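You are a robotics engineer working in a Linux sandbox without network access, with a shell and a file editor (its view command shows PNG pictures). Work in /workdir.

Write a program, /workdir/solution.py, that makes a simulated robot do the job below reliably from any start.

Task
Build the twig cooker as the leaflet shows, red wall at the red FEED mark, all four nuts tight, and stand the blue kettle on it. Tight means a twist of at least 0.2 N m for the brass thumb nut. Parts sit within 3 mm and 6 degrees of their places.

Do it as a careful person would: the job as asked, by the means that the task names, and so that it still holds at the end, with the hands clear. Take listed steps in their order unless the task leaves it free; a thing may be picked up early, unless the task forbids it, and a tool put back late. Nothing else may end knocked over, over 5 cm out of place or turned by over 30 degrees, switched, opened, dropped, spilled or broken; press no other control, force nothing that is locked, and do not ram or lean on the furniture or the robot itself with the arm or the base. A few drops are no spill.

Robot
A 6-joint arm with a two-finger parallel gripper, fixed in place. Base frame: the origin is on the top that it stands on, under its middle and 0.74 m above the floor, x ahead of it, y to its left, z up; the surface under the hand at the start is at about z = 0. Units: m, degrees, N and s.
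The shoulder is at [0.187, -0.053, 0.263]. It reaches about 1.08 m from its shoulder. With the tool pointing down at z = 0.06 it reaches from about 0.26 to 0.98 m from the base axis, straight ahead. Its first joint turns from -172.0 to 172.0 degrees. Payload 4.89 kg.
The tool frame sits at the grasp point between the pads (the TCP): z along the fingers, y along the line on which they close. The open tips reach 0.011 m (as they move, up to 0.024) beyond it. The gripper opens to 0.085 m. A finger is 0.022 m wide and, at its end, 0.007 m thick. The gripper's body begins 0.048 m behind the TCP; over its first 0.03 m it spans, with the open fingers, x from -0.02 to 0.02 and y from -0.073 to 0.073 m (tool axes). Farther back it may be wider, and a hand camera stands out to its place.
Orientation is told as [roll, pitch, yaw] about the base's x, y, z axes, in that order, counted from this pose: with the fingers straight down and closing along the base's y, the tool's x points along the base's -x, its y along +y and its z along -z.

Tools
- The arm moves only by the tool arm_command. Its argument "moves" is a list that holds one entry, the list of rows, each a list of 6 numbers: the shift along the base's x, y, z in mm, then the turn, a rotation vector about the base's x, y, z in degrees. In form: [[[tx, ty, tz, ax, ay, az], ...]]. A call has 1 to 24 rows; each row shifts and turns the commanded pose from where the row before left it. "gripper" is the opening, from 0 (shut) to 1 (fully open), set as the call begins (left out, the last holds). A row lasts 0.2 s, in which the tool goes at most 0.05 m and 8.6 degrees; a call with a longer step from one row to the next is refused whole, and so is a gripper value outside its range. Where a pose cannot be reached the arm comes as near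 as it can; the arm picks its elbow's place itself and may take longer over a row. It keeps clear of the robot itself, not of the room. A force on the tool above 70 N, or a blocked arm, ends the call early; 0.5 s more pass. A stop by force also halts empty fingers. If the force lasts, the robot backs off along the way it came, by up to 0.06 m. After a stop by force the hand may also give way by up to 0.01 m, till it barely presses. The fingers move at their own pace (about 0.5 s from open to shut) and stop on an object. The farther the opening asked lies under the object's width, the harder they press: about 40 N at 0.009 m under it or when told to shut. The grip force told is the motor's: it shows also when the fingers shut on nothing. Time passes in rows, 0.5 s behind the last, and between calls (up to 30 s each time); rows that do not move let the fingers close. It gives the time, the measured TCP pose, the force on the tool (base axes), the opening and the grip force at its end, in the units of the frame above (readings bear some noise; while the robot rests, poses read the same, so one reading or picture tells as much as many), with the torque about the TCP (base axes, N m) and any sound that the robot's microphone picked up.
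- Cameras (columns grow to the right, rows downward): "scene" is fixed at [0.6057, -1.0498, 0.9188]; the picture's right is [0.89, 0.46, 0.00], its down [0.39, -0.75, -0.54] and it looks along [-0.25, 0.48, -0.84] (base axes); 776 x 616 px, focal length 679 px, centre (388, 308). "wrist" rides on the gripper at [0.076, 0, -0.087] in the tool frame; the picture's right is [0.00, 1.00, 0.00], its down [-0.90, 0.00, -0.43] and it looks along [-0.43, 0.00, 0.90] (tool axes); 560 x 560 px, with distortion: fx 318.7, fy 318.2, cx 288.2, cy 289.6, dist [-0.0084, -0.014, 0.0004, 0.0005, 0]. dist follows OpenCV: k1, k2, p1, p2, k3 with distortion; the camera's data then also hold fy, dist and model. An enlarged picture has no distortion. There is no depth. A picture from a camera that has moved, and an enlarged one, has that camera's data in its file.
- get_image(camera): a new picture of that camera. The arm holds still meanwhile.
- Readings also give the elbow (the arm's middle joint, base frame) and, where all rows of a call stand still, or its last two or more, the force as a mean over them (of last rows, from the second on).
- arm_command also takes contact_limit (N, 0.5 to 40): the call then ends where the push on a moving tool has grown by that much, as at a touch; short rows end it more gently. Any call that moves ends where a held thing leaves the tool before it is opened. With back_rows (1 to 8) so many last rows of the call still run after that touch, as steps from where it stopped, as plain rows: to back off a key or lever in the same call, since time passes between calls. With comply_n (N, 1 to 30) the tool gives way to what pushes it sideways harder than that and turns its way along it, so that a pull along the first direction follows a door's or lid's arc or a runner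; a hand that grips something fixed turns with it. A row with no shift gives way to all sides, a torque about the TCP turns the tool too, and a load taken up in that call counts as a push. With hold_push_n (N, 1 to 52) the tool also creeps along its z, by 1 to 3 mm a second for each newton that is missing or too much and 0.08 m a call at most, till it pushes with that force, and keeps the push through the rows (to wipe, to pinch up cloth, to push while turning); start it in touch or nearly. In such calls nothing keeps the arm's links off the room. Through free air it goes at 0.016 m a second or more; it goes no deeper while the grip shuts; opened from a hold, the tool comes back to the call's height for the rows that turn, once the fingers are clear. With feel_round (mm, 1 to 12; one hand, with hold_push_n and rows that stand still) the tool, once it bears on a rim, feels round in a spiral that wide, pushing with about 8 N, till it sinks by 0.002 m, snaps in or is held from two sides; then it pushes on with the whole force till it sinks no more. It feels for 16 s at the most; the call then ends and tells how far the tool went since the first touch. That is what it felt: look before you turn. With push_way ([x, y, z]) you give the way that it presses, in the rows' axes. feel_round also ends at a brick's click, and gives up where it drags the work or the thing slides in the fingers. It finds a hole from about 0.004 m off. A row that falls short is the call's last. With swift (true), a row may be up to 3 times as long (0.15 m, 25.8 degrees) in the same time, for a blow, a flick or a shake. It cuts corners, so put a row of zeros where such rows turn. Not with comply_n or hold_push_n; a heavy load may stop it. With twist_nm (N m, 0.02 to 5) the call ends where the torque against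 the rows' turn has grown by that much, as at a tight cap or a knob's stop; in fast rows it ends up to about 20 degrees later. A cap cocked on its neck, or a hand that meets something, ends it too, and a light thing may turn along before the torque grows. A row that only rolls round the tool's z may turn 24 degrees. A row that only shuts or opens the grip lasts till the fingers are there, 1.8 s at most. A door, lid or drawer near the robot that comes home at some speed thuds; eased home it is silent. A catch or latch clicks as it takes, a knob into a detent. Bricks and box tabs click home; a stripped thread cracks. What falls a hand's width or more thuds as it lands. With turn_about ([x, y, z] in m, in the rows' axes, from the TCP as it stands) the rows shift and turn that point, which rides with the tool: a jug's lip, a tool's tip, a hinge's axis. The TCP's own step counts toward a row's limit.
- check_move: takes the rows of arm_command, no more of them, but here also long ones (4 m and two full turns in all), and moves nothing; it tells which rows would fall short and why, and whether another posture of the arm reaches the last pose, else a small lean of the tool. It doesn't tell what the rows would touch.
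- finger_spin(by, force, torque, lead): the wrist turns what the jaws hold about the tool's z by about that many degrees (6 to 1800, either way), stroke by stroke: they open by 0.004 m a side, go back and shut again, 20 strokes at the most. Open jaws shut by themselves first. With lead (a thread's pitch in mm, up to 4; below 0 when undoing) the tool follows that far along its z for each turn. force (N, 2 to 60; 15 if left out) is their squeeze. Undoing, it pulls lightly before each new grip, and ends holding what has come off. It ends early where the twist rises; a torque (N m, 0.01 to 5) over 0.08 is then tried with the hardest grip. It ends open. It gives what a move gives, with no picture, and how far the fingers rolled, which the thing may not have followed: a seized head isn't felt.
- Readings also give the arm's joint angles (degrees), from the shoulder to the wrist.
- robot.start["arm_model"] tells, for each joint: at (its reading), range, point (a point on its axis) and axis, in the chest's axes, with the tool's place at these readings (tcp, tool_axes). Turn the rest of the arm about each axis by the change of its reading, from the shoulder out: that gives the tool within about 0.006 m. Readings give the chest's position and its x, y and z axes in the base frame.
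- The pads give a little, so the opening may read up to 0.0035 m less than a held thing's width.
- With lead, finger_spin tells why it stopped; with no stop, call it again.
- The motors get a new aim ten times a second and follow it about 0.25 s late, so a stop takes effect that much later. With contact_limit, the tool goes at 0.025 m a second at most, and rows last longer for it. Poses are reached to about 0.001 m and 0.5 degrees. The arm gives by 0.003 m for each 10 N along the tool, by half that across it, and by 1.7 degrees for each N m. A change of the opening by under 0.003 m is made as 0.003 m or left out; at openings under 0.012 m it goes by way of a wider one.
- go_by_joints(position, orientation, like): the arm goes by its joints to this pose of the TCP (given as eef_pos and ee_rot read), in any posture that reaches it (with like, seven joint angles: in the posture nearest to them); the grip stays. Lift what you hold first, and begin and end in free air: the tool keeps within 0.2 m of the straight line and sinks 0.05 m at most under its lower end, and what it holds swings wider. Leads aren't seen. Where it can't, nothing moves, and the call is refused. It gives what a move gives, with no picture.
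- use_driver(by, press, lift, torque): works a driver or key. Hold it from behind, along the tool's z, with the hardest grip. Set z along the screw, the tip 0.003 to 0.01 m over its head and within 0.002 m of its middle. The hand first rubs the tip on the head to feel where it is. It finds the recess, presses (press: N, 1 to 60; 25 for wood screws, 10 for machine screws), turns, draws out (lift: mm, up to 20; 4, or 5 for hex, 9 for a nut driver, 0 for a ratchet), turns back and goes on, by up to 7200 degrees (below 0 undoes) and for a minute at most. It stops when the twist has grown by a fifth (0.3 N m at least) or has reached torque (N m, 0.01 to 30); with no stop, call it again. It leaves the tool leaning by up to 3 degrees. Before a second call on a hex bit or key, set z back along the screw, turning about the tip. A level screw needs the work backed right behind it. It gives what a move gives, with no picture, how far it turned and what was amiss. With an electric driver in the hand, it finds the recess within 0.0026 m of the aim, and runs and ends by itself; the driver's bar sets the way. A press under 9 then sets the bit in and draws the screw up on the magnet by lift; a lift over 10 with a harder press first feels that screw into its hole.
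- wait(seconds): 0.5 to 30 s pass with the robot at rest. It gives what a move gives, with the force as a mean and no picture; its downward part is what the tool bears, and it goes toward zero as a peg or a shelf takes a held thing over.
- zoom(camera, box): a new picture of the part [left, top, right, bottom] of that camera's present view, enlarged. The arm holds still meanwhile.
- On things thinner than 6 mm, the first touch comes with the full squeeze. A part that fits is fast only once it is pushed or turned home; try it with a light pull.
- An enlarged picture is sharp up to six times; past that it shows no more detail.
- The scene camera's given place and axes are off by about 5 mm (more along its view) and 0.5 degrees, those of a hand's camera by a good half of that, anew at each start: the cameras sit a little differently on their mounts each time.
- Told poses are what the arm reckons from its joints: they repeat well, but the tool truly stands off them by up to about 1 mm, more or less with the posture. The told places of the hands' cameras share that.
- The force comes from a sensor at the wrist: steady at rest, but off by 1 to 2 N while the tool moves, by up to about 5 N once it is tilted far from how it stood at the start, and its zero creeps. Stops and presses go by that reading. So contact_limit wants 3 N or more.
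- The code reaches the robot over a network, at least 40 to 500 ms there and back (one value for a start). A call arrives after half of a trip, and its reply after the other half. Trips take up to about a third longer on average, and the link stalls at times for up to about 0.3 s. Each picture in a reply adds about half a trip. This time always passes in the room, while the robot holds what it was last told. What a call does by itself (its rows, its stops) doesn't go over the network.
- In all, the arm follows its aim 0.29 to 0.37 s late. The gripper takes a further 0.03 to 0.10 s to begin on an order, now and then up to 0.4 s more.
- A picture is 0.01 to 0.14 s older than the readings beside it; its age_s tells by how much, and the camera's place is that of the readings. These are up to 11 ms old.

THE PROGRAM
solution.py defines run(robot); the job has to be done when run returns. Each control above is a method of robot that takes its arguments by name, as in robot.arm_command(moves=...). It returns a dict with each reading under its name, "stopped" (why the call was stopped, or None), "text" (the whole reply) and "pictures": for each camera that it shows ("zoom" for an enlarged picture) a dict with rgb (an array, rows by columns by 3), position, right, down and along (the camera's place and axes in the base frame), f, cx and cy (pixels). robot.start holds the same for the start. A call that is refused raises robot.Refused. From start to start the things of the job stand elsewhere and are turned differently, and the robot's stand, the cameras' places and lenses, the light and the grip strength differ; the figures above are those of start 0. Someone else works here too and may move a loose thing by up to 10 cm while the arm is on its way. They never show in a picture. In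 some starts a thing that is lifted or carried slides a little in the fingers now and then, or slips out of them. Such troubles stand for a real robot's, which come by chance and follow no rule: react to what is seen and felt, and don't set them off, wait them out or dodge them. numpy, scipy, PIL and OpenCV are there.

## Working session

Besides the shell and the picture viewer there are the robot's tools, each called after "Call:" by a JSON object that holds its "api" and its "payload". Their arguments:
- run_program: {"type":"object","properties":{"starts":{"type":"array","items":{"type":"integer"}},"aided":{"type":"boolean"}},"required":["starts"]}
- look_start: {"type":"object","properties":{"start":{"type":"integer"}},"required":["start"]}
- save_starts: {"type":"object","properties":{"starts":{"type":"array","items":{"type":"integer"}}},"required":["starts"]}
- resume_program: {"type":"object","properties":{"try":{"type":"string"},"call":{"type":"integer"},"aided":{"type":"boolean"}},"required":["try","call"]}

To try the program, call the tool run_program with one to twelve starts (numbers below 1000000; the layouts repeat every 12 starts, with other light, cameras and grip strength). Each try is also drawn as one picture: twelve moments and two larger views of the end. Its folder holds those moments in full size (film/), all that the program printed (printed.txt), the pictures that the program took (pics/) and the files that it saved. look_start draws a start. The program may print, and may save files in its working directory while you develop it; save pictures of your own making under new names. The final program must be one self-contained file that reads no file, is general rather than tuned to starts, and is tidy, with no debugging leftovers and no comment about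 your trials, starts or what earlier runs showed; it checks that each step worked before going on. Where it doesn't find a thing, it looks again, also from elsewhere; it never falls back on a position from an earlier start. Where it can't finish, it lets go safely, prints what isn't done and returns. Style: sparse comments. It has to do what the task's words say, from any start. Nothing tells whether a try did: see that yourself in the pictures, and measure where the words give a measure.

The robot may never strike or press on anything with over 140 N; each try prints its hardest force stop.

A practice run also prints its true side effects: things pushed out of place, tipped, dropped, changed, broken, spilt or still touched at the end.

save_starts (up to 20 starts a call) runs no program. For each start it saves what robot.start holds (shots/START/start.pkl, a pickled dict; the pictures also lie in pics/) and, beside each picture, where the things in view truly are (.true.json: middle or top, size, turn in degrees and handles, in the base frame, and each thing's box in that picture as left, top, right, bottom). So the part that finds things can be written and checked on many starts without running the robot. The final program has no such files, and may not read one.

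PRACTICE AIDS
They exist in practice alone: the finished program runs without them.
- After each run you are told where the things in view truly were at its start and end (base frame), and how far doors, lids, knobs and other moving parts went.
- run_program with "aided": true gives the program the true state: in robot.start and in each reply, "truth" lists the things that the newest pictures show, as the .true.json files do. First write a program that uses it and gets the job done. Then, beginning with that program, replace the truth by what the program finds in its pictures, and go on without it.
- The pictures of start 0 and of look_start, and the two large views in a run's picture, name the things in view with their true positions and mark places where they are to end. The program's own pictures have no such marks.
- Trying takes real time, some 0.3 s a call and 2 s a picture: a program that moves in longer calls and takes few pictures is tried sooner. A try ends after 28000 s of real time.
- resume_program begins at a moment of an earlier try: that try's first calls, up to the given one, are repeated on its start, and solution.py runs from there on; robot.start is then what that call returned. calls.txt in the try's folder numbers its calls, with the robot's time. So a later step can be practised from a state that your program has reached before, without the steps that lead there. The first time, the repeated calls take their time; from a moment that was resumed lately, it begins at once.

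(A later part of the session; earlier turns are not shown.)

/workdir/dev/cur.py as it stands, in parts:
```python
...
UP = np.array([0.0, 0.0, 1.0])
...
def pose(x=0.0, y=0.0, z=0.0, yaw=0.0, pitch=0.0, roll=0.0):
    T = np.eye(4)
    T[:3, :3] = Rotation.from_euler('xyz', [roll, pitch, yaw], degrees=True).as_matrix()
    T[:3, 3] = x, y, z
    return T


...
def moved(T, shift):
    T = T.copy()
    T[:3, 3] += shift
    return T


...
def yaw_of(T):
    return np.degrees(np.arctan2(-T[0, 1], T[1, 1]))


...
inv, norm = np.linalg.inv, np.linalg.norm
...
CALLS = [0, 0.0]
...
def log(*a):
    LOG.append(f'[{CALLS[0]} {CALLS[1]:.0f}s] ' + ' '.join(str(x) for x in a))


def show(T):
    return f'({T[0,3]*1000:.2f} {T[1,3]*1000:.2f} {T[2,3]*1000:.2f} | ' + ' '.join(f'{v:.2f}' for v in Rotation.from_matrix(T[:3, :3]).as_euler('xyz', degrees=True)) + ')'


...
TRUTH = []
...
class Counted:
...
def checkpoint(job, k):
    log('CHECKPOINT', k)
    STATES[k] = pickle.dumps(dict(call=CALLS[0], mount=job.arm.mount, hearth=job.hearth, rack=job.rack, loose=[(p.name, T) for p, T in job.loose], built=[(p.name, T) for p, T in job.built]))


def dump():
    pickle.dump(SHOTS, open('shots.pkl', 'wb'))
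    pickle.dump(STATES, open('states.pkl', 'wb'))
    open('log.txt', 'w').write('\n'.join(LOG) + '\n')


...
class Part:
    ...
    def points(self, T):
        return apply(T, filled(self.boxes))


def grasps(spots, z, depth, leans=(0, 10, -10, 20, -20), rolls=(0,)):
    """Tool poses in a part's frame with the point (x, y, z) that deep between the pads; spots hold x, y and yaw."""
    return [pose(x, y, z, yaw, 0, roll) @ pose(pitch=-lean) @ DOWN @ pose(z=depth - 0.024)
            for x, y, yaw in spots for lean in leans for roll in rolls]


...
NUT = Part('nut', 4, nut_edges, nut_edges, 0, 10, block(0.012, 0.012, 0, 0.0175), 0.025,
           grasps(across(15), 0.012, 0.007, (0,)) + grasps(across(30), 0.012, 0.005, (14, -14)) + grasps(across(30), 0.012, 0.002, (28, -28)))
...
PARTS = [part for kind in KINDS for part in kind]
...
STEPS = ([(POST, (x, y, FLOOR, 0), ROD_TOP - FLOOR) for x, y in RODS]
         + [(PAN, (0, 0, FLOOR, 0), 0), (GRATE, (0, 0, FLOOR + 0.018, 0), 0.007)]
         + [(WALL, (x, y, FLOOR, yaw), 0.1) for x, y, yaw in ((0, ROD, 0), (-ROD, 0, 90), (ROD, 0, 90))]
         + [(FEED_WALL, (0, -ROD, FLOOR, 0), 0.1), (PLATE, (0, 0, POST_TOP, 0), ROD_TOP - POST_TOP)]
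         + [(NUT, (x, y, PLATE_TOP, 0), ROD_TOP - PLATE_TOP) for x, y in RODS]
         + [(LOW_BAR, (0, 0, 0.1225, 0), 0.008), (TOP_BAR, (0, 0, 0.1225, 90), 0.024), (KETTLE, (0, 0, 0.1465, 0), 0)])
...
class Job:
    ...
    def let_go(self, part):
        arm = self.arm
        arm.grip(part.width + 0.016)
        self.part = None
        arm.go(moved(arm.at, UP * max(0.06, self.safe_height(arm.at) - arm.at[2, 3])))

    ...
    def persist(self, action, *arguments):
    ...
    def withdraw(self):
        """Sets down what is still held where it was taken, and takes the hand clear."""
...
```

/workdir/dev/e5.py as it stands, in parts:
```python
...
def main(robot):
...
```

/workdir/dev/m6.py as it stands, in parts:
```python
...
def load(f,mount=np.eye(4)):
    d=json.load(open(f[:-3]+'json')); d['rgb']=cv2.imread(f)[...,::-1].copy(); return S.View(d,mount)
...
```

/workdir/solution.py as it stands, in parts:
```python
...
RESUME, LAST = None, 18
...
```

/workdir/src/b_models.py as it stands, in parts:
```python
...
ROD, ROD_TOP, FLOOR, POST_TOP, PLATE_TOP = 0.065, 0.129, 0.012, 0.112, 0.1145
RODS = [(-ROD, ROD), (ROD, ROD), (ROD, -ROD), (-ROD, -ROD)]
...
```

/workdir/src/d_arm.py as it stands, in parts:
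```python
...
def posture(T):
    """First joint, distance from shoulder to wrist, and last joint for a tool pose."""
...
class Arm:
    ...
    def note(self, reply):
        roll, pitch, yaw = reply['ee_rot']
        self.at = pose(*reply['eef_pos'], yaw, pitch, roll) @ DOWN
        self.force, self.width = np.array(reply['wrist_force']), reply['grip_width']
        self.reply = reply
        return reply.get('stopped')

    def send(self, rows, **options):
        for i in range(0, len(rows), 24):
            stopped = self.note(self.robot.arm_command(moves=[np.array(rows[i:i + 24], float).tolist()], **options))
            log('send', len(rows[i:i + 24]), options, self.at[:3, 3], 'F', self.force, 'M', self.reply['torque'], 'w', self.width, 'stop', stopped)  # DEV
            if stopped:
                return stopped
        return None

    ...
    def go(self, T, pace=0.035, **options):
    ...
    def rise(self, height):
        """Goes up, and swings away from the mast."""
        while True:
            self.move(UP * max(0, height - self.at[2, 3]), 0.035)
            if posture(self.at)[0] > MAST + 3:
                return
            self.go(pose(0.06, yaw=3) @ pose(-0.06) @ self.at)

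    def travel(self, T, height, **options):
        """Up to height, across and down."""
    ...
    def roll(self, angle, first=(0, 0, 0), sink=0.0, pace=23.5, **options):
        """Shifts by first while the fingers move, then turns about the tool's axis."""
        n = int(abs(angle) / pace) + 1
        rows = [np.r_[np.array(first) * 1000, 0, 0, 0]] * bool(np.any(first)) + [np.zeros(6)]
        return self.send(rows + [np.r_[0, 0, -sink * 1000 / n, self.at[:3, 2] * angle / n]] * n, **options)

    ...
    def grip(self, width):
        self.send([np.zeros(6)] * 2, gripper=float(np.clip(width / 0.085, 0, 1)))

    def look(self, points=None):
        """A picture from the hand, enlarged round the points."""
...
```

View /workdir/v/a.png

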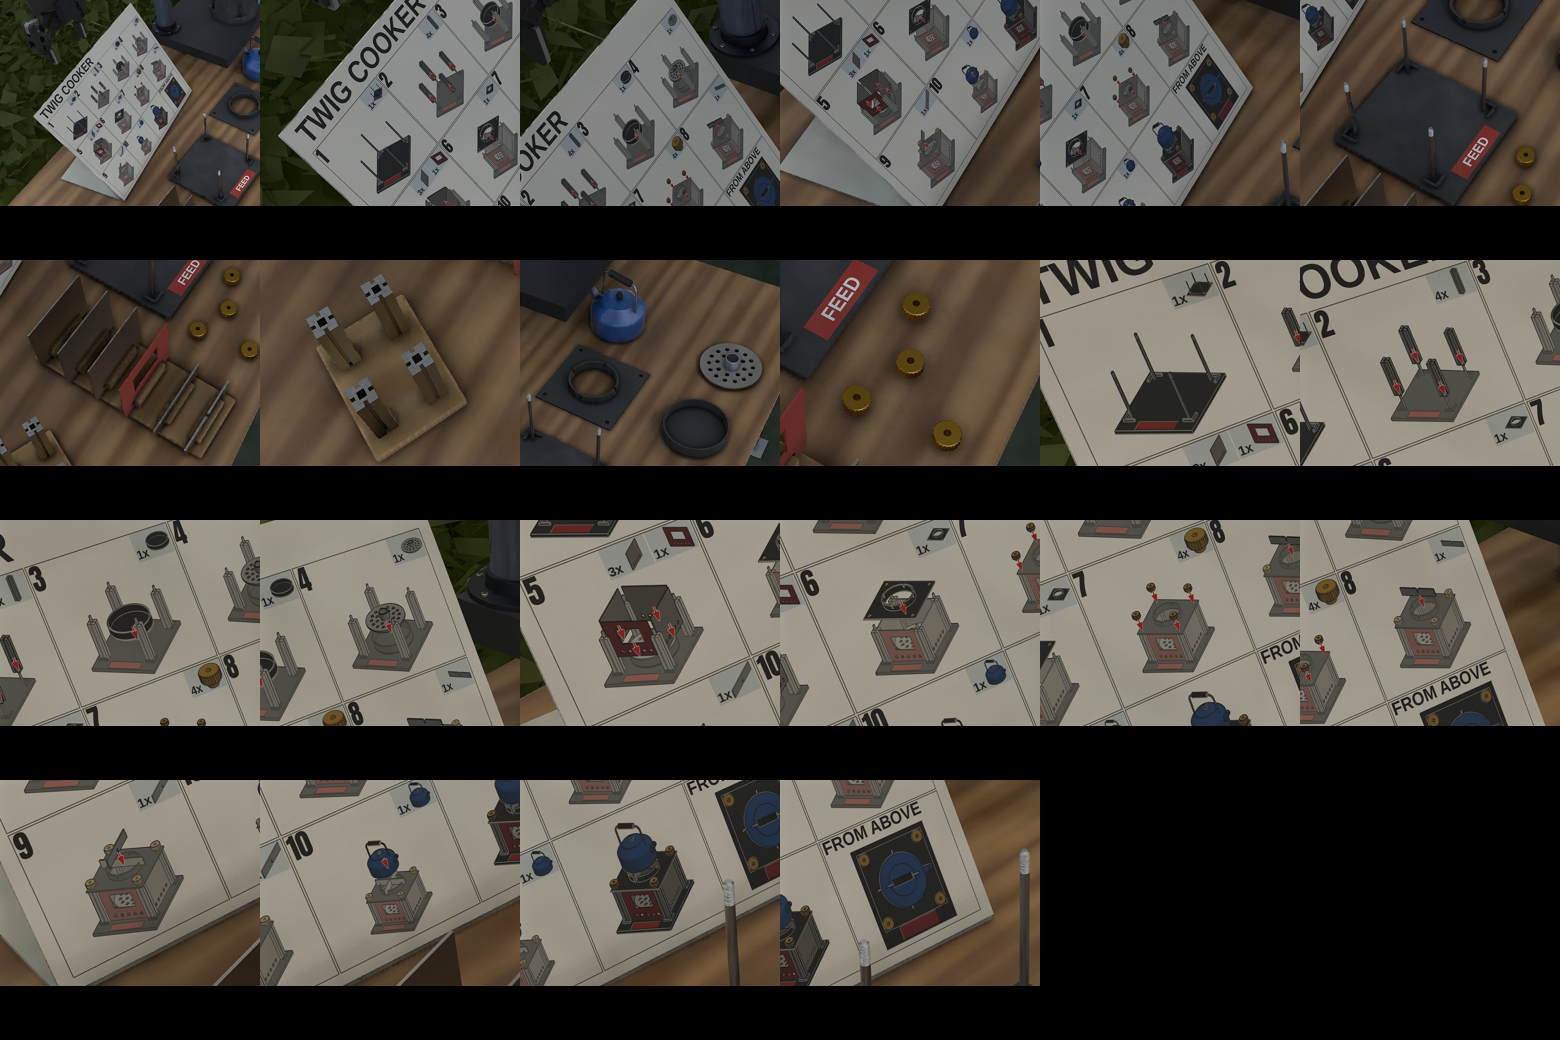

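```bash
cd /workdir && for r in runs/015_* runs/012_start32; do echo $r $(grep -m1 -o "grip [0-9.]* " $r/log.txt) "| 0.3 strokes:" $(grep -c "'twist_nm': 0.3}" $r/log.txt) "0.25:" $(grep -c "'twist_nm': 0.25}" $r/log.txt); done; grep "twist_nm': 0.3}" runs/015_start24/log.txt runs/015_start39/log.txt | cut -c1-330
```

```text
runs/015_start24 grip 37.9 | 0.3 strokes: 4 0.25: 0
runs/015_start26 grip 31.7 | 0.3 strokes: 4 0.25: 0
runs/015_start29 grip 35.6 | 0.3 strokes: 4 0.25: 0
runs/015_start30 grip 27.1 | 0.3 strokes: 4 0.25: 0
runs/015_start31 grip 39.8 | 0.3 strokes: 4 0.25: 0
runs/015_start36 grip 43.7 | 0.3 strokes: 4 0.25: 0
runs/015_start37 grip 41.7 | 0.3 strokes: 4 0.25: 0
runs/015_start39 grip 38.1 | 0.3 strokes: 4 0.25: 0
runs/015_start40 grip 31.9 | 0.3 strokes: 4 0.25: 0
runs/015_start44 grip 36.1 | 0.3 strokes: 4 0.25: 0
runs/015_start45 grip 41.7 | 0.3 strokes: 4 0.25: 0
runs/015_start46 grip 33.0 | 0.3 strokes: 4 0.25: 0
runs/012_start32 grip 22.9 | 0.3 strokes: 4 0.25: 4
runs/015_start24/log.txt:[363 642s] send 17 {'gripper': 0, 'twist_nm': 0.3} [ 0.1956 -0.5764  0.1417] F [ 0.2 -0.5 -0.2] M [0.09, -0.03, -0.21] w 0.0241 stop stopped in row 5: the torque grew by the amount asked; the commanded pose is now the measured one
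runs/015_start24/log.txt:[414 745s] send 17 {'gripper': 0, 'twist_nm': 0.3} [ 0.2066 -0.4459  0.142 ] F [-0.1 -0.2 -0.4] M [0.04, -0.06, -0.18] w 0.0241 stop stopped in row 5: the torque grew by the amount asked; the commanded pose is now the measured one
runs/015_start24/log.txt:[467 851s] send 17 {'gripper': 0, 'twist_nm': 0.3} [ 0.336  -0.4566  0.1416] F [-0.2 -0.4 -0.5] M [0.03, -0.02, -0.18] w 0.0241 stop stopped in row 5: the torque grew by the amount asked; the commanded pose is now the measured one
runs/015_start24/log.txt:[524 959s] send 17 {'gripper': 0, 'twist_nm': 0.3} [ 0.3242 -0.5861  0.1418] F [ 0.6  0.2 -0.4] M [0.07, 0.04, -0.17] w 0.0249 stop stopped in row 3: the torque grew by the amount asked; the commanded pose is now the measured one
runs/015_start39/log.txt:[355 844s] send 17 {'gripper': 0, 'twist_nm': 0.3} [0.4545 0.1023 0.1416] F [-1.1 -0.2  0.7] M [0.04, -0.12, -0.18] w 0.0244 stop stopped in row 3: the torque grew by the amount asked; the commanded pose is now the measured one
runs/015_start39/log.txt:[404 974s] send 17 {'gripper': 0, 'twist_nm': 0.3} [0.5434 0.1966 0.142 ] F [-1.3 -0.6  0.9] M [0.06, -0.16, -0.31] w 0.024 stop stopped in row 4: the torque grew by the amount asked; the commanded pose is now the measured one
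runs/015_start39/log.txt:[456 1109s] send 17 {'gripper': 0, 'twist_nm': 0.3} [0.6377 0.1074 0.1419] F [-1.6 -0.9  0.6] M [0.13, -0.24, -0.26] w 0.024 stop stopped in row 5: the torque grew by the amount asked; the commanded pose is now the measured one
runs/015_start39/log.txt:[509 1248s] send 17 {'gripper': 0, 'twist_nm': 0.3} [0.5478 0.0129 0.142 ] F [-1.5 -0.9  0.9] M [0.09, -0.21, -0.26] w 0.024 stop stopped in row 4: the torque grew by the amount asked; the commanded pose is now the measured one
```

```bash
cd /workdir && cat > dev/main.py <<'EOF'
def run(robot):
    import traceback
    robot = Counted(robot)
    try:
        job = Job(robot)
        first = 0
        if RESUME:
            first, s = RESUME[0], pickle.loads(base64.b64decode(RESUME[1]))
            by = {p.name: p for p in PARTS}
            CALLS[0], job.arm.mount, job.hearth = s['call'], s['mount'], s['hearth']
            job.rack = s.get('rack')
            job.loose, job.built = ([(by[n], T) for n, T in s[k]] for k in ('loose', 'built'))
        else:
            job.arm.rise(0.38)
            job.persist(job.measure_hearth)
        HACK(job)
        for k in range(first, LAST):
            checkpoint(job, k)
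            job.persist(job.install, *STEPS[k])
        checkpoint(job, LAST)
        AFTER(job)
    except Exception:
        log(traceback.format_exc())
        print(traceback.format_exc()[-120:])
    try:
        job.withdraw()
        job.arm.look()
        log('END', show(job.hearth), [(t['name'], t['centre'], t['yaw'], t['tilt']) for t in TRUTH])
    except Exception:
        log(traceback.format_exc())
    dump()


def HACK(job):
    pass


def AFTER(job):
    pass


EOF
cat > dev/h_break.py <<'EOF'
def AFTER(job):
    arm = job.arm
    for x, y in RODS:
        N = job.hearth @ pose(x, y, PLATE_TOP)
        T = pose(*N[:3, 3], yaw_of(arm.at)) @ NUT.grasps[0]
        arm.travel(moved(T, UP * 0.04), 0.2, gripper=0.036 / 0.085)
        arm.roll(60 - posture(arm.at)[2])
        T = pose(*N[:3, 3], yaw_of(arm.at)) @ NUT.grasps[0]
        arm.go(T, 0.005, contact_limit=6)
        arm.grip(0)
        m0 = arm.reply['torque'][2]
        ms = []
        for k in range(14):
            arm.send([np.r_[0, 0, 0, arm.at[:3, 2] * -0.4]] * 2 + [np.zeros(6)] * 2)
            ms.append(round(arm.reply['torque'][2] - m0, 3))
        print('undo', m0, ms)
        ms = []
        for k in range(24):
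            arm.send([np.r_[0, 0, 0, arm.at[:3, 2] * 0.6]] * 2 + [np.zeros(6)] * 2)
            ms.append(round(arm.reply['torque'][2] - m0, 3))
        print('redo', ms)
        job.let_go(NUT)
EOF
cat > mk.py <<'EOF'
"""mk.py LAST [RUN K]: development build; HACK=name adds dev/h_name.py"""
import sys,glob,pickle,base64,os
src=''.join(open(f).read() for f in ['src/a_geo.py','src/dev.py','src/b_models.py','src/c_vision.py','src/c_search.py','src/d_arm.py']+sorted(glob.glob('src/e_*.py')))
open('dev/cur.py','w').write(src)
if len(sys.argv)>1:
    res=None
    if len(sys.argv)>2:
        run=glob.glob(f'runs/{sys.argv[2]}*')[0]; k=int(sys.argv[3]); b=pickle.load(open(run+'/states.pkl','rb'))[k]
        res=(k,base64.b64encode(b).decode()); print(run,'call',pickle.loads(b)['call'])
    hack=open(f"dev/h_{os.environ['HACK']}.py").read() if 'HACK' in os.environ else ''
    open('solution.py','w').write(src+f'RESUME, LAST = {res!r}, {sys.argv[1]}\n'+open('dev/main.py').read()+hack)
EOF
HACK=break python mk.py 15; python -c "import ast;ast.parse(open('/workdir/solution.py').read())"
```

```text
(no output)
```

Call:
{"api": "run_program", "payload": {"starts": [32], "aided": true}}

```text
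start 32: the program ran to its end; ended at 1396 s after 742 calls; force stops 0; side effects: none; picture: runs/016_start32/film.png
truly, at the start (base frame, m): cooker hearth middle [0.296, -0.52, 0.065], turned 77.0 degrees; grooved post middle [0.38, -0.939, 0.062], turned 69.0 degrees; grooved post middle [0.398, -0.893, 0.062], turned 69.0 degrees; grooved post middle [0.314, -0.914, 0.062], turned 69.0 degrees; grooved post middle [0.332, -0.867, 0.062], turned 69.0 degrees; feed wall middle [0.379, -0.745, 0.06], turned 99.0 degrees; vented wall middle [0.33, -0.753, 0.06], turned 99.0 degrees; vented wall middle [0.28, -0.761, 0.06], turned 99.0 degrees; vented wall middle [0.231, -0.769, 0.06], turned 99.0 degrees; ash pan middle [0.43, -0.321, 0.012], turned 75.0 degrees; fire grate middle [0.419, -0.12, 0.014], turned 103.0 degrees; top plate middle [0.237, -0.3, 0.01], turned 75.0 degrees; pot bar middle [0.479, -0.728, 0.022], turned 99.0 degrees; pot bar middle [0.43, -0.736, 0.022], turned 99.0 degrees; blue billy kettle middle [0.212, -0.092, 0.06], turned -166.0 degrees; brass thumb nut middle [0.499, -0.631, 0.009], turned 87.0 degrees
truly, at the end (base frame, m): cooker hearth middle [0.295, -0.518, 0.065], turned 77.0 degrees; grooved post middle [0.333, -0.593, 0.062], turned -12.0 degrees; grooved post middle [0.362, -0.466, 0.062], turned 77.0 degrees; grooved post middle [0.236, -0.437, 0.062], turned 77.0 degrees; grooved post middle [0.206, -0.564, 0.062], turned 78.0 degrees; feed wall middle [0.348, -0.531, 0.062], turned 77.0 degrees; vented wall middle [0.299, -0.452, 0.062], turned 167.0 degrees; vented wall middle [0.27, -0.579, 0.062], turned 167.0 degrees; vented wall middle [0.221, -0.502, 0.062], turned 77.0 degrees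; ash pan middle [0.285, -0.515, 0.024], turned 40.0 degrees; fire grate middle [0.284, -0.516, 0.044], turned 72.0 degrees; top plate middle [0.285, -0.515, 0.121], turned 77.0 degrees; pot bar middle [0.477, -0.728, 0.022], turned 100.0 degrees; pot bar middle [0.428, -0.736, 0.022], turned 100.0 degrees; blue billy kettle middle [0.212, -0.092, 0.06], turned -166.0 degrees; brass thumb nut middle [0.333, -0.593, 0.124], turned 78.0 degrees
the top plate is not where it was; trying again
undo 0.02 [-0.03, -0.04, -0.03, -0.04, 0.01, 0.0, -0.08, -0.05, -0.06, -0.07, -0.09, -0.02, -0.11, -0.11]
redo [0.09, 0.15, 0.18, 0.23, 0.24, 0.22, 0.16, 0.13, 0.17, 0.17, 0.16, 0.16, 0.12, 0.08, 0.15, 0.1, 0.1, 0.05, 0.06, 0.04, 0.09, 0.03, 0.0, -0.02]
undo 0.0 [-0.06, -0.08, -0.04, -0.06, -0.05, 0.02, -0.04, -0.03, 0.03, -0.02, -0.04, 0.02, 0.03, 0.03]
redo [0.18, 0.16, 0.13, 0.12, 0.09, 0.12, 0.13, 0.11, 0.12, 0.12, 0.1, 0.05, 0.03, 0.07, 0.06, 0.03, 0.0, 0.02, -0.07, -0.06, 0.0, 0.1, 0.1, 0.14]
undo 0.03 [-0.07, -0.04, -0.15, -0.17, -0.11, -0.1, -0.14, -0.22, -0.18, -0.13, -0.18, -0.18, -0.13, -0.13]
redo [0.05, 0.09, 0.08, 0.06, 0.1, 0.16, 0.16, 0.12, 0.16, 0.18, 0.12, 0.07, 0.12, 0.05, 0.1, 0.09, 0.07, 0.07, 0.05, 0.07, 0.05, 0.04, 0.02, 0.04]
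undo -0.03 [-0.11, -0.1, -0.11, -0.04, -0.08, -0.03, -0.11, -0.05, -0.11, -0.04, -0.07, -0.07, -0.03, -0.03]
redo [0.14, 0.12, 0.11, 0.1, 0.09, 0.08, 0.08, 0.08, 0.05, 0.05, 0.03, 0.08, 0.11, 0.1, 0.12, 0.14, 0.14, 0.16, 0.22, 0.21, 0.26, 0.18, 0.14, 0.18]
```

```bash
cd /workdir && grep -n "twist_nm\|>>" runs/016_start32/log.txt | cut -c1-300 | tail -70
```

```text
961:[665 1273s]    >> arm_command mean force: [3.04, -3.76, 0.61]
963:[666 1274s]    >> arm_command mean force: [2.22, -3.19, 0.59]
965:[667 1276s]    >> arm_command mean force: [2.84, -3.2, 0.67]
967:[668 1278s]    >> arm_command mean force: [2.22, -2.65, 0.58]
969:[669 1279s]    >> arm_command mean force: [2.64, -3.03, 0.6]
971:[670 1281s]    >> arm_command mean force: [2.72, -2.93, 0.86]
973:[671 1282s]    >> arm_command mean force: [3.18, -2.96, 0.86]
975:[672 1284s]    >> arm_command mean force: [2.98, -2.52, 0.88]
977:[673 1285s]    >> arm_command mean force: [3.29, -3.51, 1.51]
979:[674 1287s]    >> arm_command mean force: [3.35, -3.64, 1.08]
981:[675 1289s]    >> arm_command mean force: [2.66, -3.71, 0.76]
983:[676 1290s]    >> arm_command mean force: [2.77, -3.8, 0.78]
985:[677 1292s]    >> arm_command mean force: [2.51, -3.43, 0.77]
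987:[678 1293s]    >> arm_command mean force: [4.54, -1.87, 0.93]
989:[679 1295s]    >> arm_command mean force: [4.1, -1.56, 0.58]
991:[680 1296s]    >> arm_command mean force: [4.34, -2.0, 0.74]
993:[681 1298s]    >> arm_command mean force: [2.77, -3.07, 0.62]
995:[682 1300s]    >> arm_command mean force: [4.21, -1.39, 3.12]
997:[683 1301s]    >> arm_command mean force: [4.18, -2.36, 0.68]
999:[684 1303s]    >> arm_command mean force: [3.96, -2.31, 0.66]
1001:[685 1304s]    >> arm_command mean force: [2.03, -2.9, 2.45]
1003:[686 1306s]    >> arm_command mean force: [3.18, -3.19, 0.7]
1005:[687 1308s]    >> arm_command mean force: [4.23, -1.77, 0.66]
1007:[688 1309s]    >> arm_command mean force: [3.02, -3.36, 0.61]
1009:[689 1311s]    >> arm_command mean force: [3.33, -3.67, 0.49]
1011:[690 1312s]    >> arm_command mean force: [2.53, -3.77, 0.27]
1013:[691 1314s]    >> arm_command mean force: [2.97, -3.38, 0.19]
1015:[692 1316s]    >> arm_command mean force: [3.1, -3.2, 0.4]
1017:[693 1317s]    >> arm_command mean force: [2.91, -3.63, 0.57]
1019:[694 1319s]    >> arm_command mean force: [-0.45, -0.33, 0.65]
1026:[700 1329s]    >> arm_command mean force: [0.08, -0.84, 1.19]
1028:[701 1330s]    >> arm_command mean force: [-0.36, -0.15, 0.74]
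1030:[702 1332s]    >> arm_command mean force: [-0.61, 0.03, 0.82]
1032:[703 1334s]    >> arm_command mean force: [-0.6, 0.16, 0.87]
1034:[704 1335s]    >> arm_command mean force: [-0.36, 0.22, 1.06]
1036:[705 1337s]    >> arm_command mean force: [-0.32, 0.24, 0.97]
1038:[706 1338s]    >> arm_command mean force: [-0.46, 0.02, 0.9]
1040:[707 1340s]    >> arm_command mean force: [-0.52, 0.03, 0.89]
1042:[708 1342s]    >> arm_command mean force: [1.37, -3.32, 0.7]
1044:[709 1343s]    >> arm_command mean force: [-0.11, -0.67, 0.64]
1046:[710 1345s]    >> arm_command mean force: [2.08, -3.17, 0.41]
1048:[711 1346s]    >> arm_command mean force: [2.18, -3.11, 0.7]
1050:[712 1348s]    >> arm_command mean force: [2.04, -3.11, 0.86]
1052:[713 1350s]    >> arm_command mean force: [2.32, -3.5, 0.96]
1054:[714 1351s]    >> arm_command mean force: [2.15, -3.44, 0.9]
1056:[715 1353s]    >> arm_command mean force: [2.35, -3.27, 0.73]
1058:[716 1354s]    >> arm_command mean force: [2.27, -3.14, 0.61]
1060:[717 1356s]    >> arm_command mean force: [-0.32, -0.06, 1.05]
1062:[718 1358s]    >> arm_command mean force: [-0.59, 0.04, 1.06]
1064:[719 1359s]    >> arm_command mean force: [-0.52, -0.13, 0.97]
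1066:[720 1361s]    >> arm_command mean force: [-0.56, 0.02, 0.76]
1068:[721 1362s]    >> arm_command mean force: [-0.5, 0.1, 0.76]
1070:[722 1364s]    >> arm_command mean force: [-0.4, 0.32, 0.74]
1072:[723 1365s]    >> arm_command mean force: [-0.48, 0.04, 0.78]
1074:[724 1367s]    >> arm_command mean force: [-0.72, 0.0, 0.47]
1076:[725 1369s]    >> arm_command mean force: [-0.64, -0.05, 0.85]
1078:[726 1370s]    >> arm_command mean force: [1.28, 2.0, 0.99]
1080:[727 1372s]    >> arm_command mean force: [-0.97, 0.23, 0.45]
1082:[728 1373s]    >> arm_command mean force: [-0.53, 0.32, 0.22]
1084:[729 1375s]    >> arm_command mean force: [-0.77, 0.19, 0.43]
1086:[730 1376s]    >> arm_command mean force: [-0.6, 0.18, 0.24]
1088:[731 1378s]    >> arm_command mean force: [-0.68, 0.1, 0.21]
1090:[732 1380s]    >> arm_command mean force: [0.59, 1.64, 0.51]
1092:[733 1381s]    >> arm_command mean force: [-0.83, -0.42, 0.42]
1094:[734 1383s]    >> arm_command mean force: [-1.34, -0.8, 0.53]
1096:[735 1384s]    >> arm_command mean force: [-1.22, -0.89, 0.44]
1098:[736 1386s]    >> arm_command mean force: [-1.09, -0.63, 0.95]
1100:[737 1388s]    >> arm_command mean force: [-0.93, -0.68, 0.53]
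1102:[738 1390s]    >> arm_command mean force: [-0.55, -0.75, 0.64]
1104:[739 1392s]    >> arm_command mean force: [-0.5, -0.22, 0.17]
```

```bash
cd /workdir && tail -175 runs/016_start32/log.txt | cut -c1-200 | head -60; grep -n "truth format" runs/016_start32/log.txt | cut -c1-600
```

```text
[649 1247s]    >> arm_command mean force: [-0.28, -0.22, 0.8]
[649 1247s] send 2 {'gripper': 0.4823529411764706} [ 0.2359 -0.4377  0.1439] F [-0.4  0.1  0.6] M [-0.03, 0.0, -0.01] w 0.0416 stop None
[650 1248s] send 2 {} [ 0.2351 -0.4365  0.2035] F [-0.7  0.3  0.4] M [-0.07, -0.04, -0.02] w 0.0416 stop None
[651 1250s] send 6 {'gripper': 0.4235294117647058} [ 0.3624 -0.467   0.2003] F [-1.1 -0.3  0.5] M [0.01, -0.09, 0.0] w 0.0364 stop None
[652 1251s] send 1 {} [ 0.3619 -0.4665  0.1831] F [-0.5 -0.3  0.5] M [0.0, -0.04, 0.0] w 0.0364 stop None
[653 1253s] send 3 {} [ 0.3618 -0.4664  0.1827] F [-0.2  0.   1.1] M [-0.04, 0.03, 0.02] w 0.0364 stop None
[654 1255s] send 10 {'contact_limit': 6} [ 0.3621 -0.4666  0.1437] F [ 0.  -0.5  1.4] M [0.05, 0.05, 0.0] w 0.0364 stop None
[655 1257s]    >> arm_command mean force: [1.57, -1.73, 1.6]
[655 1257s] send 2 {'gripper': 0.0} [ 0.3626 -0.467   0.1441] F [ 2.7 -2.6  1.2] M [-0.13, -0.05, 0.03] w 0.0244 stop None
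[656 1258s]    >> arm_command mean force: [2.97, -3.89, 1.05]
[656 1258s] send 4 {} [ 0.3625 -0.467   0.144 ] F [ 2.8 -3.8  1.4] M [0.11, 0.03, -0.04] w 0.0244 stop None
[657 1260s]    >> arm_command mean force: [2.65, -3.73, 1.0]
[657 1260s] send 4 {} [ 0.3625 -0.4672  0.144 ] F [ 3.2 -4.   0.8] M [0.08, 0.04, -0.01] w 0.0244 stop None
[658 1262s]    >> arm_command mean force: [2.89, -3.81, 1.09]
[658 1262s] send 4 {} [ 0.3625 -0.4672  0.144 ] F [ 2.4 -3.4  0.6] M [-0.06, -0.14, -0.12] w 0.0241 stop None
[659 1263s]    >> arm_command mean force: [2.54, -4.15, 1.11]
[659 1263s] send 4 {} [ 0.3624 -0.4673  0.144 ] F [ 2.2 -3.5  1.9] M [0.1, -0.03, -0.14] w 0.0241 stop None
[660 1265s]    >> arm_command mean force: [2.6, -3.59, 0.92]
[660 1265s] send 4 {} [ 0.3624 -0.4674  0.1441] F [ 3.  -4.1  0.8] M [0.03, -0.02, -0.08] w 0.0241 stop None
[661 1266s]    >> arm_command mean force: [0.89, -5.56, 0.96]
[661 1266s] send 4 {} [ 0.3624 -0.4674  0.1441] F [ 1.1 -5.8  0.9] M [0.06, 0.07, -0.07] w 0.0241 stop None
[662 1268s]    >> arm_command mean force: [2.6, -3.6, 1.0]
[662 1268s] send 4 {} [ 0.3624 -0.4674  0.1441] F [ 3.1 -3.7  1. ] M [-0.11, -0.07, -0.11] w 0.0244 stop None
[663 1270s]    >> arm_command mean force: [2.87, -3.8, 0.82]
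[663 1270s] send 4 {} [ 0.3624 -0.4674  0.1441] F [ 2.2 -3.4  0.8] M [-0.06, -0.18, -0.19] w 0.0244 stop None
[664 1271s]    >> arm_command mean force: [0.65, -5.17, 0.42]
[664 1271s] send 4 {} [ 0.3624 -0.4674  0.1441] F [ 0.4 -5.1  0.2] M [-0.11, -0.15, -0.15] w 0.0244 stop None
[665 1273s]    >> arm_command mean force: [3.04, -3.76, 0.61]
[665 1273s] send 4 {} [ 0.3624 -0.4673  0.1441] F [ 2.9 -3.8  0.6] M [0.0, 0.0, -0.1] w 0.0244 stop None
[666 1274s]    >> arm_command mean force: [2.22, -3.19, 0.59]
[666 1274s] send 4 {} [ 0.3625 -0.4674  0.1441] F [ 2.  -3.3  0.6] M [-0.06, -0.24, -0.15] w 0.0244 stop None
[667 1276s]    >> arm_command mean force: [2.84, -3.2, 0.67]
[667 1276s] send 4 {} [ 0.3625 -0.4674  0.1441] F [ 2.6 -3.6  0.8] M [0.01, -0.01, -0.15] w 0.0244 stop None
[668 1278s]    >> arm_command mean force: [2.22, -2.65, 0.58]
[668 1278s] send 4 {} [ 0.3625 -0.4674  0.1441] F [ 2.3 -2.3  0.7] M [-0.27, -0.24, -0.1] w 0.0244 stop None
[669 1279s]    >> arm_command mean force: [2.64, -3.03, 0.6]
[669 1279s] send 4 {} [ 0.3625 -0.4674  0.1441] F [ 2.7 -2.9  0.4] M [-0.11, -0.12, -0.1] w 0.0244 stop None
[670 1281s]    >> arm_command mean force: [2.72, -2.93, 0.86]
[670 1281s] send 4 {} [ 0.3625 -0.4672  0.1441] F [ 2.8 -3.   0.7] M [-0.18, -0.15, 0.08] w 0.0244 stop None
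[671 1282s]    >> arm_command mean force: [3.18, -2.96, 0.86]
[671 1282s] send 4 {} [ 0.3626 -0.4671  0.1441] F [ 3.3 -3.2  0.6] M [-0.03, -0.02, 0.12] w 0.0241 stop None
[672 1284s]    >> arm_command mean force: [2.98, -2.52, 0.88]
[672 1284s] send 4 {} [ 0.3628 -0.4669  0.1441] F [ 3.1 -2.   1. ] M [-0.15, -0.1, 0.11] w 0.0241 stop None
[673 1285s]    >> arm_command mean force: [3.29, -3.51, 1.51]
[673 1285s] send 4 {} [ 0.3628 -0.4667  0.1441] F [ 3.2 -3.3  1.9] M [0.05, 0.05, 0.09] w 0.0244 stop None
[674 1287s]    >> arm_command mean force: [3.35, -3.64, 1.08]
[674 1287s] send 4 {} [ 0.3627 -0.4666  0.1442] F [ 3.1 -3.   1.5] M [-0.02, -0.04, 0.13] w 0.0244 stop None
[675 1289s]    >> arm_command mean force: [2.66, -3.71, 0.76]
[675 1289s] send 4 {} [ 0.3626 -0.4666  0.1442] F [ 2.3 -4.3  0.6] M [0.12, -0.05, 0.19] w 0.0244 stop None
[676 1290s]    >> arm_command mean force: [2.77, -3.8, 0.78]
[676 1290s] send 4 {} [ 0.3627 -0.4666  0.1442] F [ 3.  -3.7  0.7] M [0.03, 0.0, 0.19] w 0.0244 stop None
[677 1292s]    >> arm_command mean force: [2.51, -3.43, 0.77]
[677 1292s] send 4 {} [ 0.3627 -0.4666  0.1442] F [ 3.2 -4.1  0.7] M [-0.1, -0.09, 0.15] w 0.0244 stop None
[678 1293s]    >> arm_command mean force: [4.54, -1.87, 0.93]
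[678 1293s] send 4 {} [ 0.3627 -0.4665  0.1442] F [ 4.6 -2.5  0.6] M [-0.01, -0.15, 0.19] w 0.0244 stop None
[679 1295s]    >> arm_command mean force: [4.1, -1.56, 0.58]
[679 1295s] send 4 {} [ 0.3627 -0.4665  0.1442] F [ 4.7 -1.   0.6] M [-0.13, -0.1, 0.21] w 0.0244 stop None
[680 1296s]    >> arm_command mean force: [4.34, -2.0, 0.74]
[680 1296s] send 4 {} [ 0.3626 -0.4666  0.1442] F [ 4.5 -1.7  1.4] M [0.05, 0.01, 0.15] w 0.0244 stop None
[681 1298s]    >> arm_command mean force: [2.77, -3.07, 0.62]
2:[2 1s] truth format [{'name': 'cooker hearth', 'centre': [0.296, -0.52, 0.065], 'size': [0.176, 0.198, 0.129], 'yaw': 77.0, 'tilt': 0, 'foot_top_z': [0.0, 0.129]}, {'name': 'grooved post', 'centre': [0.38, -0.939, 0.062], 'size': [0.02, 0.02, 0.1], 'yaw': 69.0, 'tilt': 0, 'foot_top_z': [0.012, 0.112]}, {'name': 'groove
```

```bash
cd /workdir && grep -n "twist_nm" runs/016_start32/log.txt | cut -c1-260 | grep -v "0.22} .*stop None"; grep -n "twist_nm" runs/016_start32/log.txt | cut -c1-200 | head -12
```

```text
552:[388 729s] send 17 {'gripper': 0, 'twist_nm': 0.22} [ 0.2076 -0.5657  0.1415] F [ 2.6 -1.8  0.1] M [0.1, 0.21, 0.02] w 0.0248 stop stopped in row 13: the torque grew by the amount asked; the commanded pose is now the measured one
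554:[390 737s] send 17 {'gripper': 0, 'twist_nm': 0.3} [ 0.2077 -0.5651  0.1413] F [ 0.3 -0.7  0.4] M [0.08, 0.13, 0.23] w 0.0244 stop None
557:[392 742s] send 17 {'gripper': 0, 'twist_nm': 0.25} [ 0.2077 -0.5654  0.1419] F [ 0.1 -0.1  0.5] M [-0.01, 0.1, -0.1] w 0.0244 stop stopped in row 9: the torque grew by the amount asked; the commanded pose is now the measured one
627:[449 860s] send 17 {'gripper': 0, 'twist_nm': 0.22} [ 0.2373 -0.4373  0.1422] F [ 0.8 -1.2  1.6] M [0.1, 0.09, -0.13] w 0.0244 stop stopped in row 13: the torque grew by the amount asked; the commanded pose is now the measured one
629:[451 868s] send 17 {'gripper': 0, 'twist_nm': 0.3} [ 0.2364 -0.4372  0.1423] F [-5.   0.2  0.9] M [-0.02, 0.12, 0.1] w 0.0248 stop None
632:[453 873s] send 17 {'gripper': 0, 'twist_nm': 0.25} [ 0.2364 -0.4376  0.1425] F [-0.3  0.1  0.7] M [-0.01, 0.09, -0.08] w 0.0244 stop stopped in row 8: the torque grew by the amount asked; the commanded pose is now the measured one
691:[502 976s] send 17 {'gripper': 0, 'twist_nm': 0.22} [ 0.363  -0.4663  0.142 ] F [ 0.4 -0.3  0.9] M [-0.01, 0.01, 0.03] w 0.0244 stop stopped in row 13: the torque grew by the amount asked; the commanded pose is now the measured one
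694:[504 980s] send 17 {'gripper': 0, 'twist_nm': 0.3} [ 0.3627 -0.4665  0.1418] F [-1.  -0.4  0.4] M [0.04, -0.14, -0.08] w 0.0244 stop stopped in row 4: the torque grew by the amount asked; the commanded pose is now the measured one
757:[554 1086s] send 17 {'gripper': 0, 'twist_nm': 0.22} [ 0.3342 -0.5937  0.1425] F [-1.5 -2.1  0.7] M [-0.14, -0.13, 0.03] w 0.0244 stop stopped in row 14: the torque grew by the amount asked; the commanded pose is now the measured one
759:[556 1096s] send 17 {'gripper': 0, 'twist_nm': 0.3} [ 0.3344 -0.5933  0.1421] F [-1.2  0.2  0.9] M [0.03, -0.25, 0.09] w 0.0252 stop None
762:[558 1100s] send 17 {'gripper': 0, 'twist_nm': 0.25} [ 0.3344 -0.5934  0.1422] F [-0.8 -0.2  0.9] M [0.05, -0.12, -0.14] w 0.0244 stop stopped in row 6: the torque grew by the amount asked; the commanded pose is now the measured one
533:[370 677s] send 17 {'gripper': 0, 'twist_nm': 0.22} [ 0.2079 -0.5658  0.1472] F [ 1.  -0.4  0.9] M [0.08, 0.09, 0.04] w 0.0248 stop None
536:[373 686s] send 17 {'gripper': 0, 'twist_nm': 0.22} [ 0.2079 -0.5661  0.1464] F [ 1.5 -3.1  0.3] M [0.03, -0.15, 0.06] w 0.0248 stop None
539:[376 695s] send 17 {'gripper': 0, 'twist_nm': 0.22} [ 0.2078 -0.5656  0.1455] F [ 2.7 -3.2 -0.1] M [0.03, 0.02, 0.04] w 0.0248 stop None
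542:[379 704s] send 17 {'gripper': 0, 'twist_nm': 0.22} [ 0.2078 -0.5656  0.1445] F [ 0.7 -0.3  0.5] M [0.0, 0.14, 0.05] w 0.0248 stop None
545:[382 713s] send 17 {'gripper': 0, 'twist_nm': 0.22} [ 0.2079 -0.5657  0.1435] F [ 3.1 -2.8  0.6] M [0.04, 0.15, 0.03] w 0.0244 stop None
548:[385 722s] send 17 {'gripper': 0, 'twist_nm': 0.22} [ 0.208  -0.5658  0.1424] F [ 3.4 -2.5  0.3] M [-0.07, 0.16, 0.04] w 0.0244 stop None
552:[388 729s] send 17 {'gripper': 0, 'twist_nm': 0.22} [ 0.2076 -0.5657  0.1415] F [ 2.6 -1.8  0.1] M [0.1, 0.21, 0.02] w 0.0248 stop stopped in row 13: the torque grew by the amount asked; the comma
554:[390 737s] send 17 {'gripper': 0, 'twist_nm': 0.3} [ 0.2077 -0.5651  0.1413] F [ 0.3 -0.7  0.4] M [0.08, 0.13, 0.23] w 0.0244 stop None
557:[392 742s] send 17 {'gripper': 0, 'twist_nm': 0.25} [ 0.2077 -0.5654  0.1419] F [ 0.1 -0.1  0.5] M [-0.01, 0.1, -0.1] w 0.0244 stop stopped in row 9: the torque grew by the amount asked; the comma
608:[431 808s] send 17 {'gripper': 0, 'twist_nm': 0.22} [ 0.2365 -0.4389  0.1476] F [ 2.7 -2.8  2.9] M [-0.14, 0.11, 0.03] w 0.0248 stop None
611:[434 817s] send 17 {'gripper': 0, 'twist_nm': 0.22} [ 0.2365 -0.4382  0.1463] F [ 3.5 -1.8  2.7] M [-0.07, 0.09, 0.04] w 0.0248 stop None
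614:[437 826s] send 17 {'gripper': 0, 'twist_nm': 0.22} [ 0.2364 -0.438   0.1453] F [1.  0.1 0.8] M [-0.05, 0.14, 0.06] w 0.0248 stop None
```

```bash
cd /workdir && cat > dev/h_break.py <<'EOF'
def AFTER(job):
    arm = job.arm
    opening = 0.036 / 0.085
    for n, (x, y) in enumerate(RODS[::-1][:3]):
        N = job.hearth @ pose(x, y, PLATE_TOP)

        def yaw():
            arm.look(NUT.points(N))
            return [t['yaw'] for t in TRUTH if 'nut' in t['name'] and norm(t['centre'][:2] - N[:2, 3]) < 0.02]
        T = pose(*N[:3, 3], yaw_of(arm.at)) @ NUT.grasps[0]
        arm.travel(moved(T, UP * 0.04), 0.2, gripper=opening)
        arm.roll(-posture(arm.at)[2])
        T = pose(*N[:3, 3], yaw_of(arm.at)) @ NUT.grasps[0]
        arm.go(T, 0.005, contact_limit=6)
        out = [('as left', yaw())]
        if n < 2:
            arm.roll(-50, pace=4, gripper=0)
            arm.grip(0.036)
            out.append(('undone', yaw()))
            for twist in (0.08, 0.12, 0.16, 0.2, 0.24, 0.28, 0.32, 0.36, 0.4):
                arm.roll(-30 - posture(arm.at)[2], gripper=opening)
                a = posture(arm.at)[2]
                stop = arm.roll(60 if twist < 0.1 else 22, pace=3 if twist < 0.1 else 1.05, gripper=0, twist_nm=twist)
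                b = posture(arm.at)[2]
                m = arm.reply['torque'][2]
                arm.grip(0.036)
                out.append((twist, bool(stop), round(b - a, 1), m, yaw()))
        else:
            for k in range(2):
                r = job.robot.finger_spin(by=90, force=40, torque=0.3, lead=1)
                arm.note(r)
                out.append((r['text'][:0] + str(r.get('stopped')), yaw()))
        print(out)
        job.let_go(NUT)
EOF
HACK=break python mk.py 15 016_start32 15
```

```text
runs/016_start32 call 560
```

Call:
{"api": "resume_program", "payload": {"try": "016_start32", "call": 560, "aided": true}}

```text
start 32: the program ran to its end; ended at 1320 s after 105 calls; force stops 0; side effects: none; picture: runs/017_start32/film.png
truly, at the start (base frame, m): cooker hearth middle [0.296, -0.52, 0.065], turned 77.0 degrees; grooved post middle [0.38, -0.939, 0.062], turned 69.0 degrees; grooved post middle [0.398, -0.893, 0.062], turned 69.0 degrees; grooved post middle [0.314, -0.914, 0.062], turned 69.0 degrees; grooved post middle [0.332, -0.867, 0.062], turned 69.0 degrees; feed wall middle [0.379, -0.745, 0.06], turned 99.0 degrees; vented wall middle [0.33, -0.753, 0.06], turned 99.0 degrees; vented wall middle [0.28, -0.761, 0.06], turned 99.0 degrees; vented wall middle [0.231, -0.769, 0.06], turned 99.0 degrees; ash pan middle [0.43, -0.321, 0.012], turned 75.0 degrees; fire grate middle [0.419, -0.12, 0.014], turned 103.0 degrees; top plate middle [0.237, -0.3, 0.01], turned 75.0 degrees; pot bar middle [0.479, -0.728, 0.022], turned 99.0 degrees; pot bar middle [0.43, -0.736, 0.022], turned 99.0 degrees; blue billy kettle middle [0.212, -0.092, 0.06], turned -166.0 degrees; brass thumb nut middle [0.499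, -0.631, 0.009], turned 87.0 degrees
truly, at the end (base frame, m): cooker hearth middle [0.295, -0.518, 0.065], turned 77.0 degrees; grooved post middle [0.333, -0.593, 0.062], turned -12.0 degrees; grooved post middle [0.363, -0.466, 0.062], turned 77.0 degrees; grooved post middle [0.236, -0.437, 0.062], turned 77.0 degrees; grooved post middle [0.206, -0.564, 0.062], turned 78.0 degrees; feed wall middle [0.348, -0.531, 0.062], turned 77.0 degrees; vented wall middle [0.299, -0.452, 0.062], turned 167.0 degrees; vented wall middle [0.27, -0.579, 0.062], turned 167.0 degrees; vented wall middle [0.221, -0.501, 0.062], turned 77.0 degrees; ash pan middle [0.285, -0.515, 0.024], turned 40.0 degrees; fire grate middle [0.285, -0.516, 0.044], turned 72.0 degrees; top plate middle [0.285, -0.515, 0.121], turned 77.0 degrees; pot bar middle [0.477, -0.728, 0.022], turned 100.0 degrees; pot bar middle [0.428, -0.736, 0.022], turned 100.0 degrees; blue billy kettle middle [0.212, -0.092, 0.06], turned -166.0 degrees; brass thumb nut middle [0.333, -0.593, 0.124], turned 76.0 degrees
[('as left', [79.0]), ('undone', [106.0]), (0.08, True, 14.1, -0.06, [92.0]), (0.12, True, 2.8, -0.07, [89.0]), (0.16, True, 2.1, -0.07, [87.0]), (0.2, True, 5.0, -0.15, [84.0]), (0.24, True, 6.7, -0.11, [83.0]), (0.28, True, 9.9, -0.04, [81.0]), (0.32, False, 21.6, 0.11, [78.0]), (0.36, False, 21.9, 0.14, [77.0]), (0.4, False, 21.8, 0.19, [76.0])]
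[('as left', []), ('undone', []), (0.08, True, 44.9, -0.1, []), (0.12, True, 1.5, -0.12, []), (0.16, True, 1.7, -0.11, []), (0.2, False, 21.6, 0.13, []), (0.24, False, 21.7, 0.12, []), (0.28, False, 21.6, 0.09, []), (0.32, False, 21.8, -0.03, []), (0.36, False, 21.9, 0.06, []), (0.4, False, 21.7, 0.09, [])]
[('as left', []), ('None', []), ('None', [])]
```

```bash
cd /workdir && cat > dev/h_break.py <<'EOF'
def AFTER(job):
    arm = job.arm
    opening = 0.036 / 0.085
    done = 0
    for n, (x, y) in enumerate(RODS[::-1]):
        N = job.hearth @ pose(x, y, PLATE_TOP)

        def yaw():
            arm.look(NUT.points(N))
            log([t['name'] for t in TRUTH])
            return [int(t['yaw']) for t in TRUTH if 'nut' in t['name'] and norm(t['centre'][:2] - N[:2, 3]) < 0.02]

        def stroke(angle, pace, twist=None):
            arm.roll(-np.sign(angle) * 30 - posture(arm.at)[2], gripper=opening)
            a = posture(arm.at)[2]
            stop = arm.roll(angle, pace=pace, gripper=0, **({'twist_nm': twist} if twist else {}))
            b = posture(arm.at)[2]
            m = arm.reply['torque'][2]
            arm.grip(0.036)
            return (twist, bool(stop), round(b - a, 1), m, *yaw())
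        T = pose(*N[:3, 3], yaw_of(arm.at)) @ NUT.grasps[0]
        arm.travel(moved(T, UP * 0.04), 0.2, gripper=opening)
        arm.roll(-posture(arm.at)[2])
        T = pose(*N[:3, 3], yaw_of(arm.at)) @ NUT.grasps[0]
        arm.go(T, 0.005, contact_limit=6)
        y0 = yaw()
        if y0 and done < 2:
            done += 1
            print('as left', y0)
            print('undo ladder', [stroke(-15, 1.05, t) for t in (0.1, 0.14, 0.18, 0.22, 0.26, 0.3)])
            print('undone', stroke(-30, 4))
            print('ladder', [stroke(60, 3, 0.08)] + [stroke(22, 1.05, t) for t in (0.12, 0.16, 0.2, 0.24, 0.28, 0.32, 0.36, 0.4)])
            print('undone', stroke(-90, 6))
            print('mine', stroke(160, 23.5, 0.22), stroke(60, 4, 0.3))
        job.let_go(NUT)
EOF
HACK=break python mk.py 15 015_start36 15
```

```text
runs/015_start36 call 547
```

Call:
{"api": "resume_program", "payload": {"try": "015_start36", "call": 547, "aided": true}}

```text
start 36: the program ran to its end; ended at 1447 s after 106 calls; force stops 0; side effects: none; picture: runs/018_start36/film.png
truly, at the start (base frame, m): cooker hearth middle [0.278, -0.517, 0.065], turned 85.0 degrees; grooved post middle [0.353, -0.955, 0.062], turned 62.0 degrees; grooved post middle [0.377, -0.911, 0.062], turned 62.0 degrees; grooved post middle [0.292, -0.922, 0.062], turned 62.0 degrees; grooved post middle [0.315, -0.878, 0.062], turned 62.0 degrees; feed wall middle [0.393, -0.727, 0.06], turned 86.0 degrees; vented wall middle [0.343, -0.723, 0.06], turned 86.0 degrees; vented wall middle [0.293, -0.719, 0.06], turned 86.0 degrees; vented wall middle [0.243, -0.715, 0.06], turned 86.0 degrees; ash pan middle [0.446, -0.292, 0.012], turned 84.0 degrees; fire grate middle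 [0.448, -0.118, 0.014], turned 95.0 degrees; top plate middle [0.239, -0.276, 0.01], turned 87.0 degrees; pot bar middle [0.493, -0.735, 0.022], turned 86.0 degrees; pot bar middle [0.444, -0.731, 0.022], turned 86.0 degrees; blue billy kettle middle [0.198, -0.107, 0.06], turned 167.0 degrees; brass thumb nut middle [0.503, -0.608, 0.009], turned 83.0 degrees
truly, at the end (base frame, m): cooker hearth middle [0.277, -0.516, 0.065], turned 85.0 degrees; grooved post middle [0.326, -0.586, 0.062], turned -4.0 degrees; grooved post middle [0.337, -0.456, 0.062], turned 85.0 degrees; grooved post middle [0.207, -0.445, 0.062], turned -5.0 degrees; grooved post middle [0.197, -0.575, 0.062], turned 84.0 degrees; feed wall middle [0.331, -0.521, 0.062], turned 85.0 degrees; vented wall middle [0.272, -0.451, 0.062], turned 175.0 degrees; vented wall middle [0.261, -0.581, 0.062], turned 175.0 degrees; vented wall middle [0.202, -0.51, 0.062], turned 85.0 degrees; ash pan middle [0.267, -0.516, 0.024], turned 60.0 degrees; fire grate middle [0.267, -0.515, 0.044], turned 85.0 degrees; top plate middle [0.267, -0.515, 0.121], turned 85.0 degrees; pot bar middle [0.493, -0.735, 0.022], turned 85.0 degrees; pot bar middle [0.444, -0.731, 0.022], turned 85.0 degrees; blue billy kettle middle [0.198, -0.107, 0.06], turned 167.0 degrees; brass thumb nut middle [0.326, -0.585, 0.124], turned 36.0 degrees
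as left [39]
undo ladder [(0.1, True, -0.6, 0.25, 39), (0.14, True, -0.6, 0.36, 39), (0.18, True, -0.8, 0.3, 39), (0.22, True, -1.3, 0.29, 39), (0.26, True, -11.7, 0.1, 40), (0.3, False, -14.5, -0.25, 42)]
undone (None, False, -29.7, -0.04, 58)
ladder [(0.08, True, 2.4, -0.07, 56), (0.12, True, 1.2, -0.06, 55), (0.16, True, 3.8, -0.07, 52), (0.2, True, 6.8, -0.18, 50), (0.24, True, 9.6, -0.04, 47), (0.28, True, 11.7, -0.11, 46), (0.32, True, 11.7, -0.15, 45), (0.36, True, 17.9, -0.23, 41), (0.4, True, 20.8, 0.01, 39)]
undone (None, False, -89.6, 0.0, 117)
mine (0.22, True, 84.6, -0.35, 36) (0.3, True, 1.1, -0.21, 36)
```

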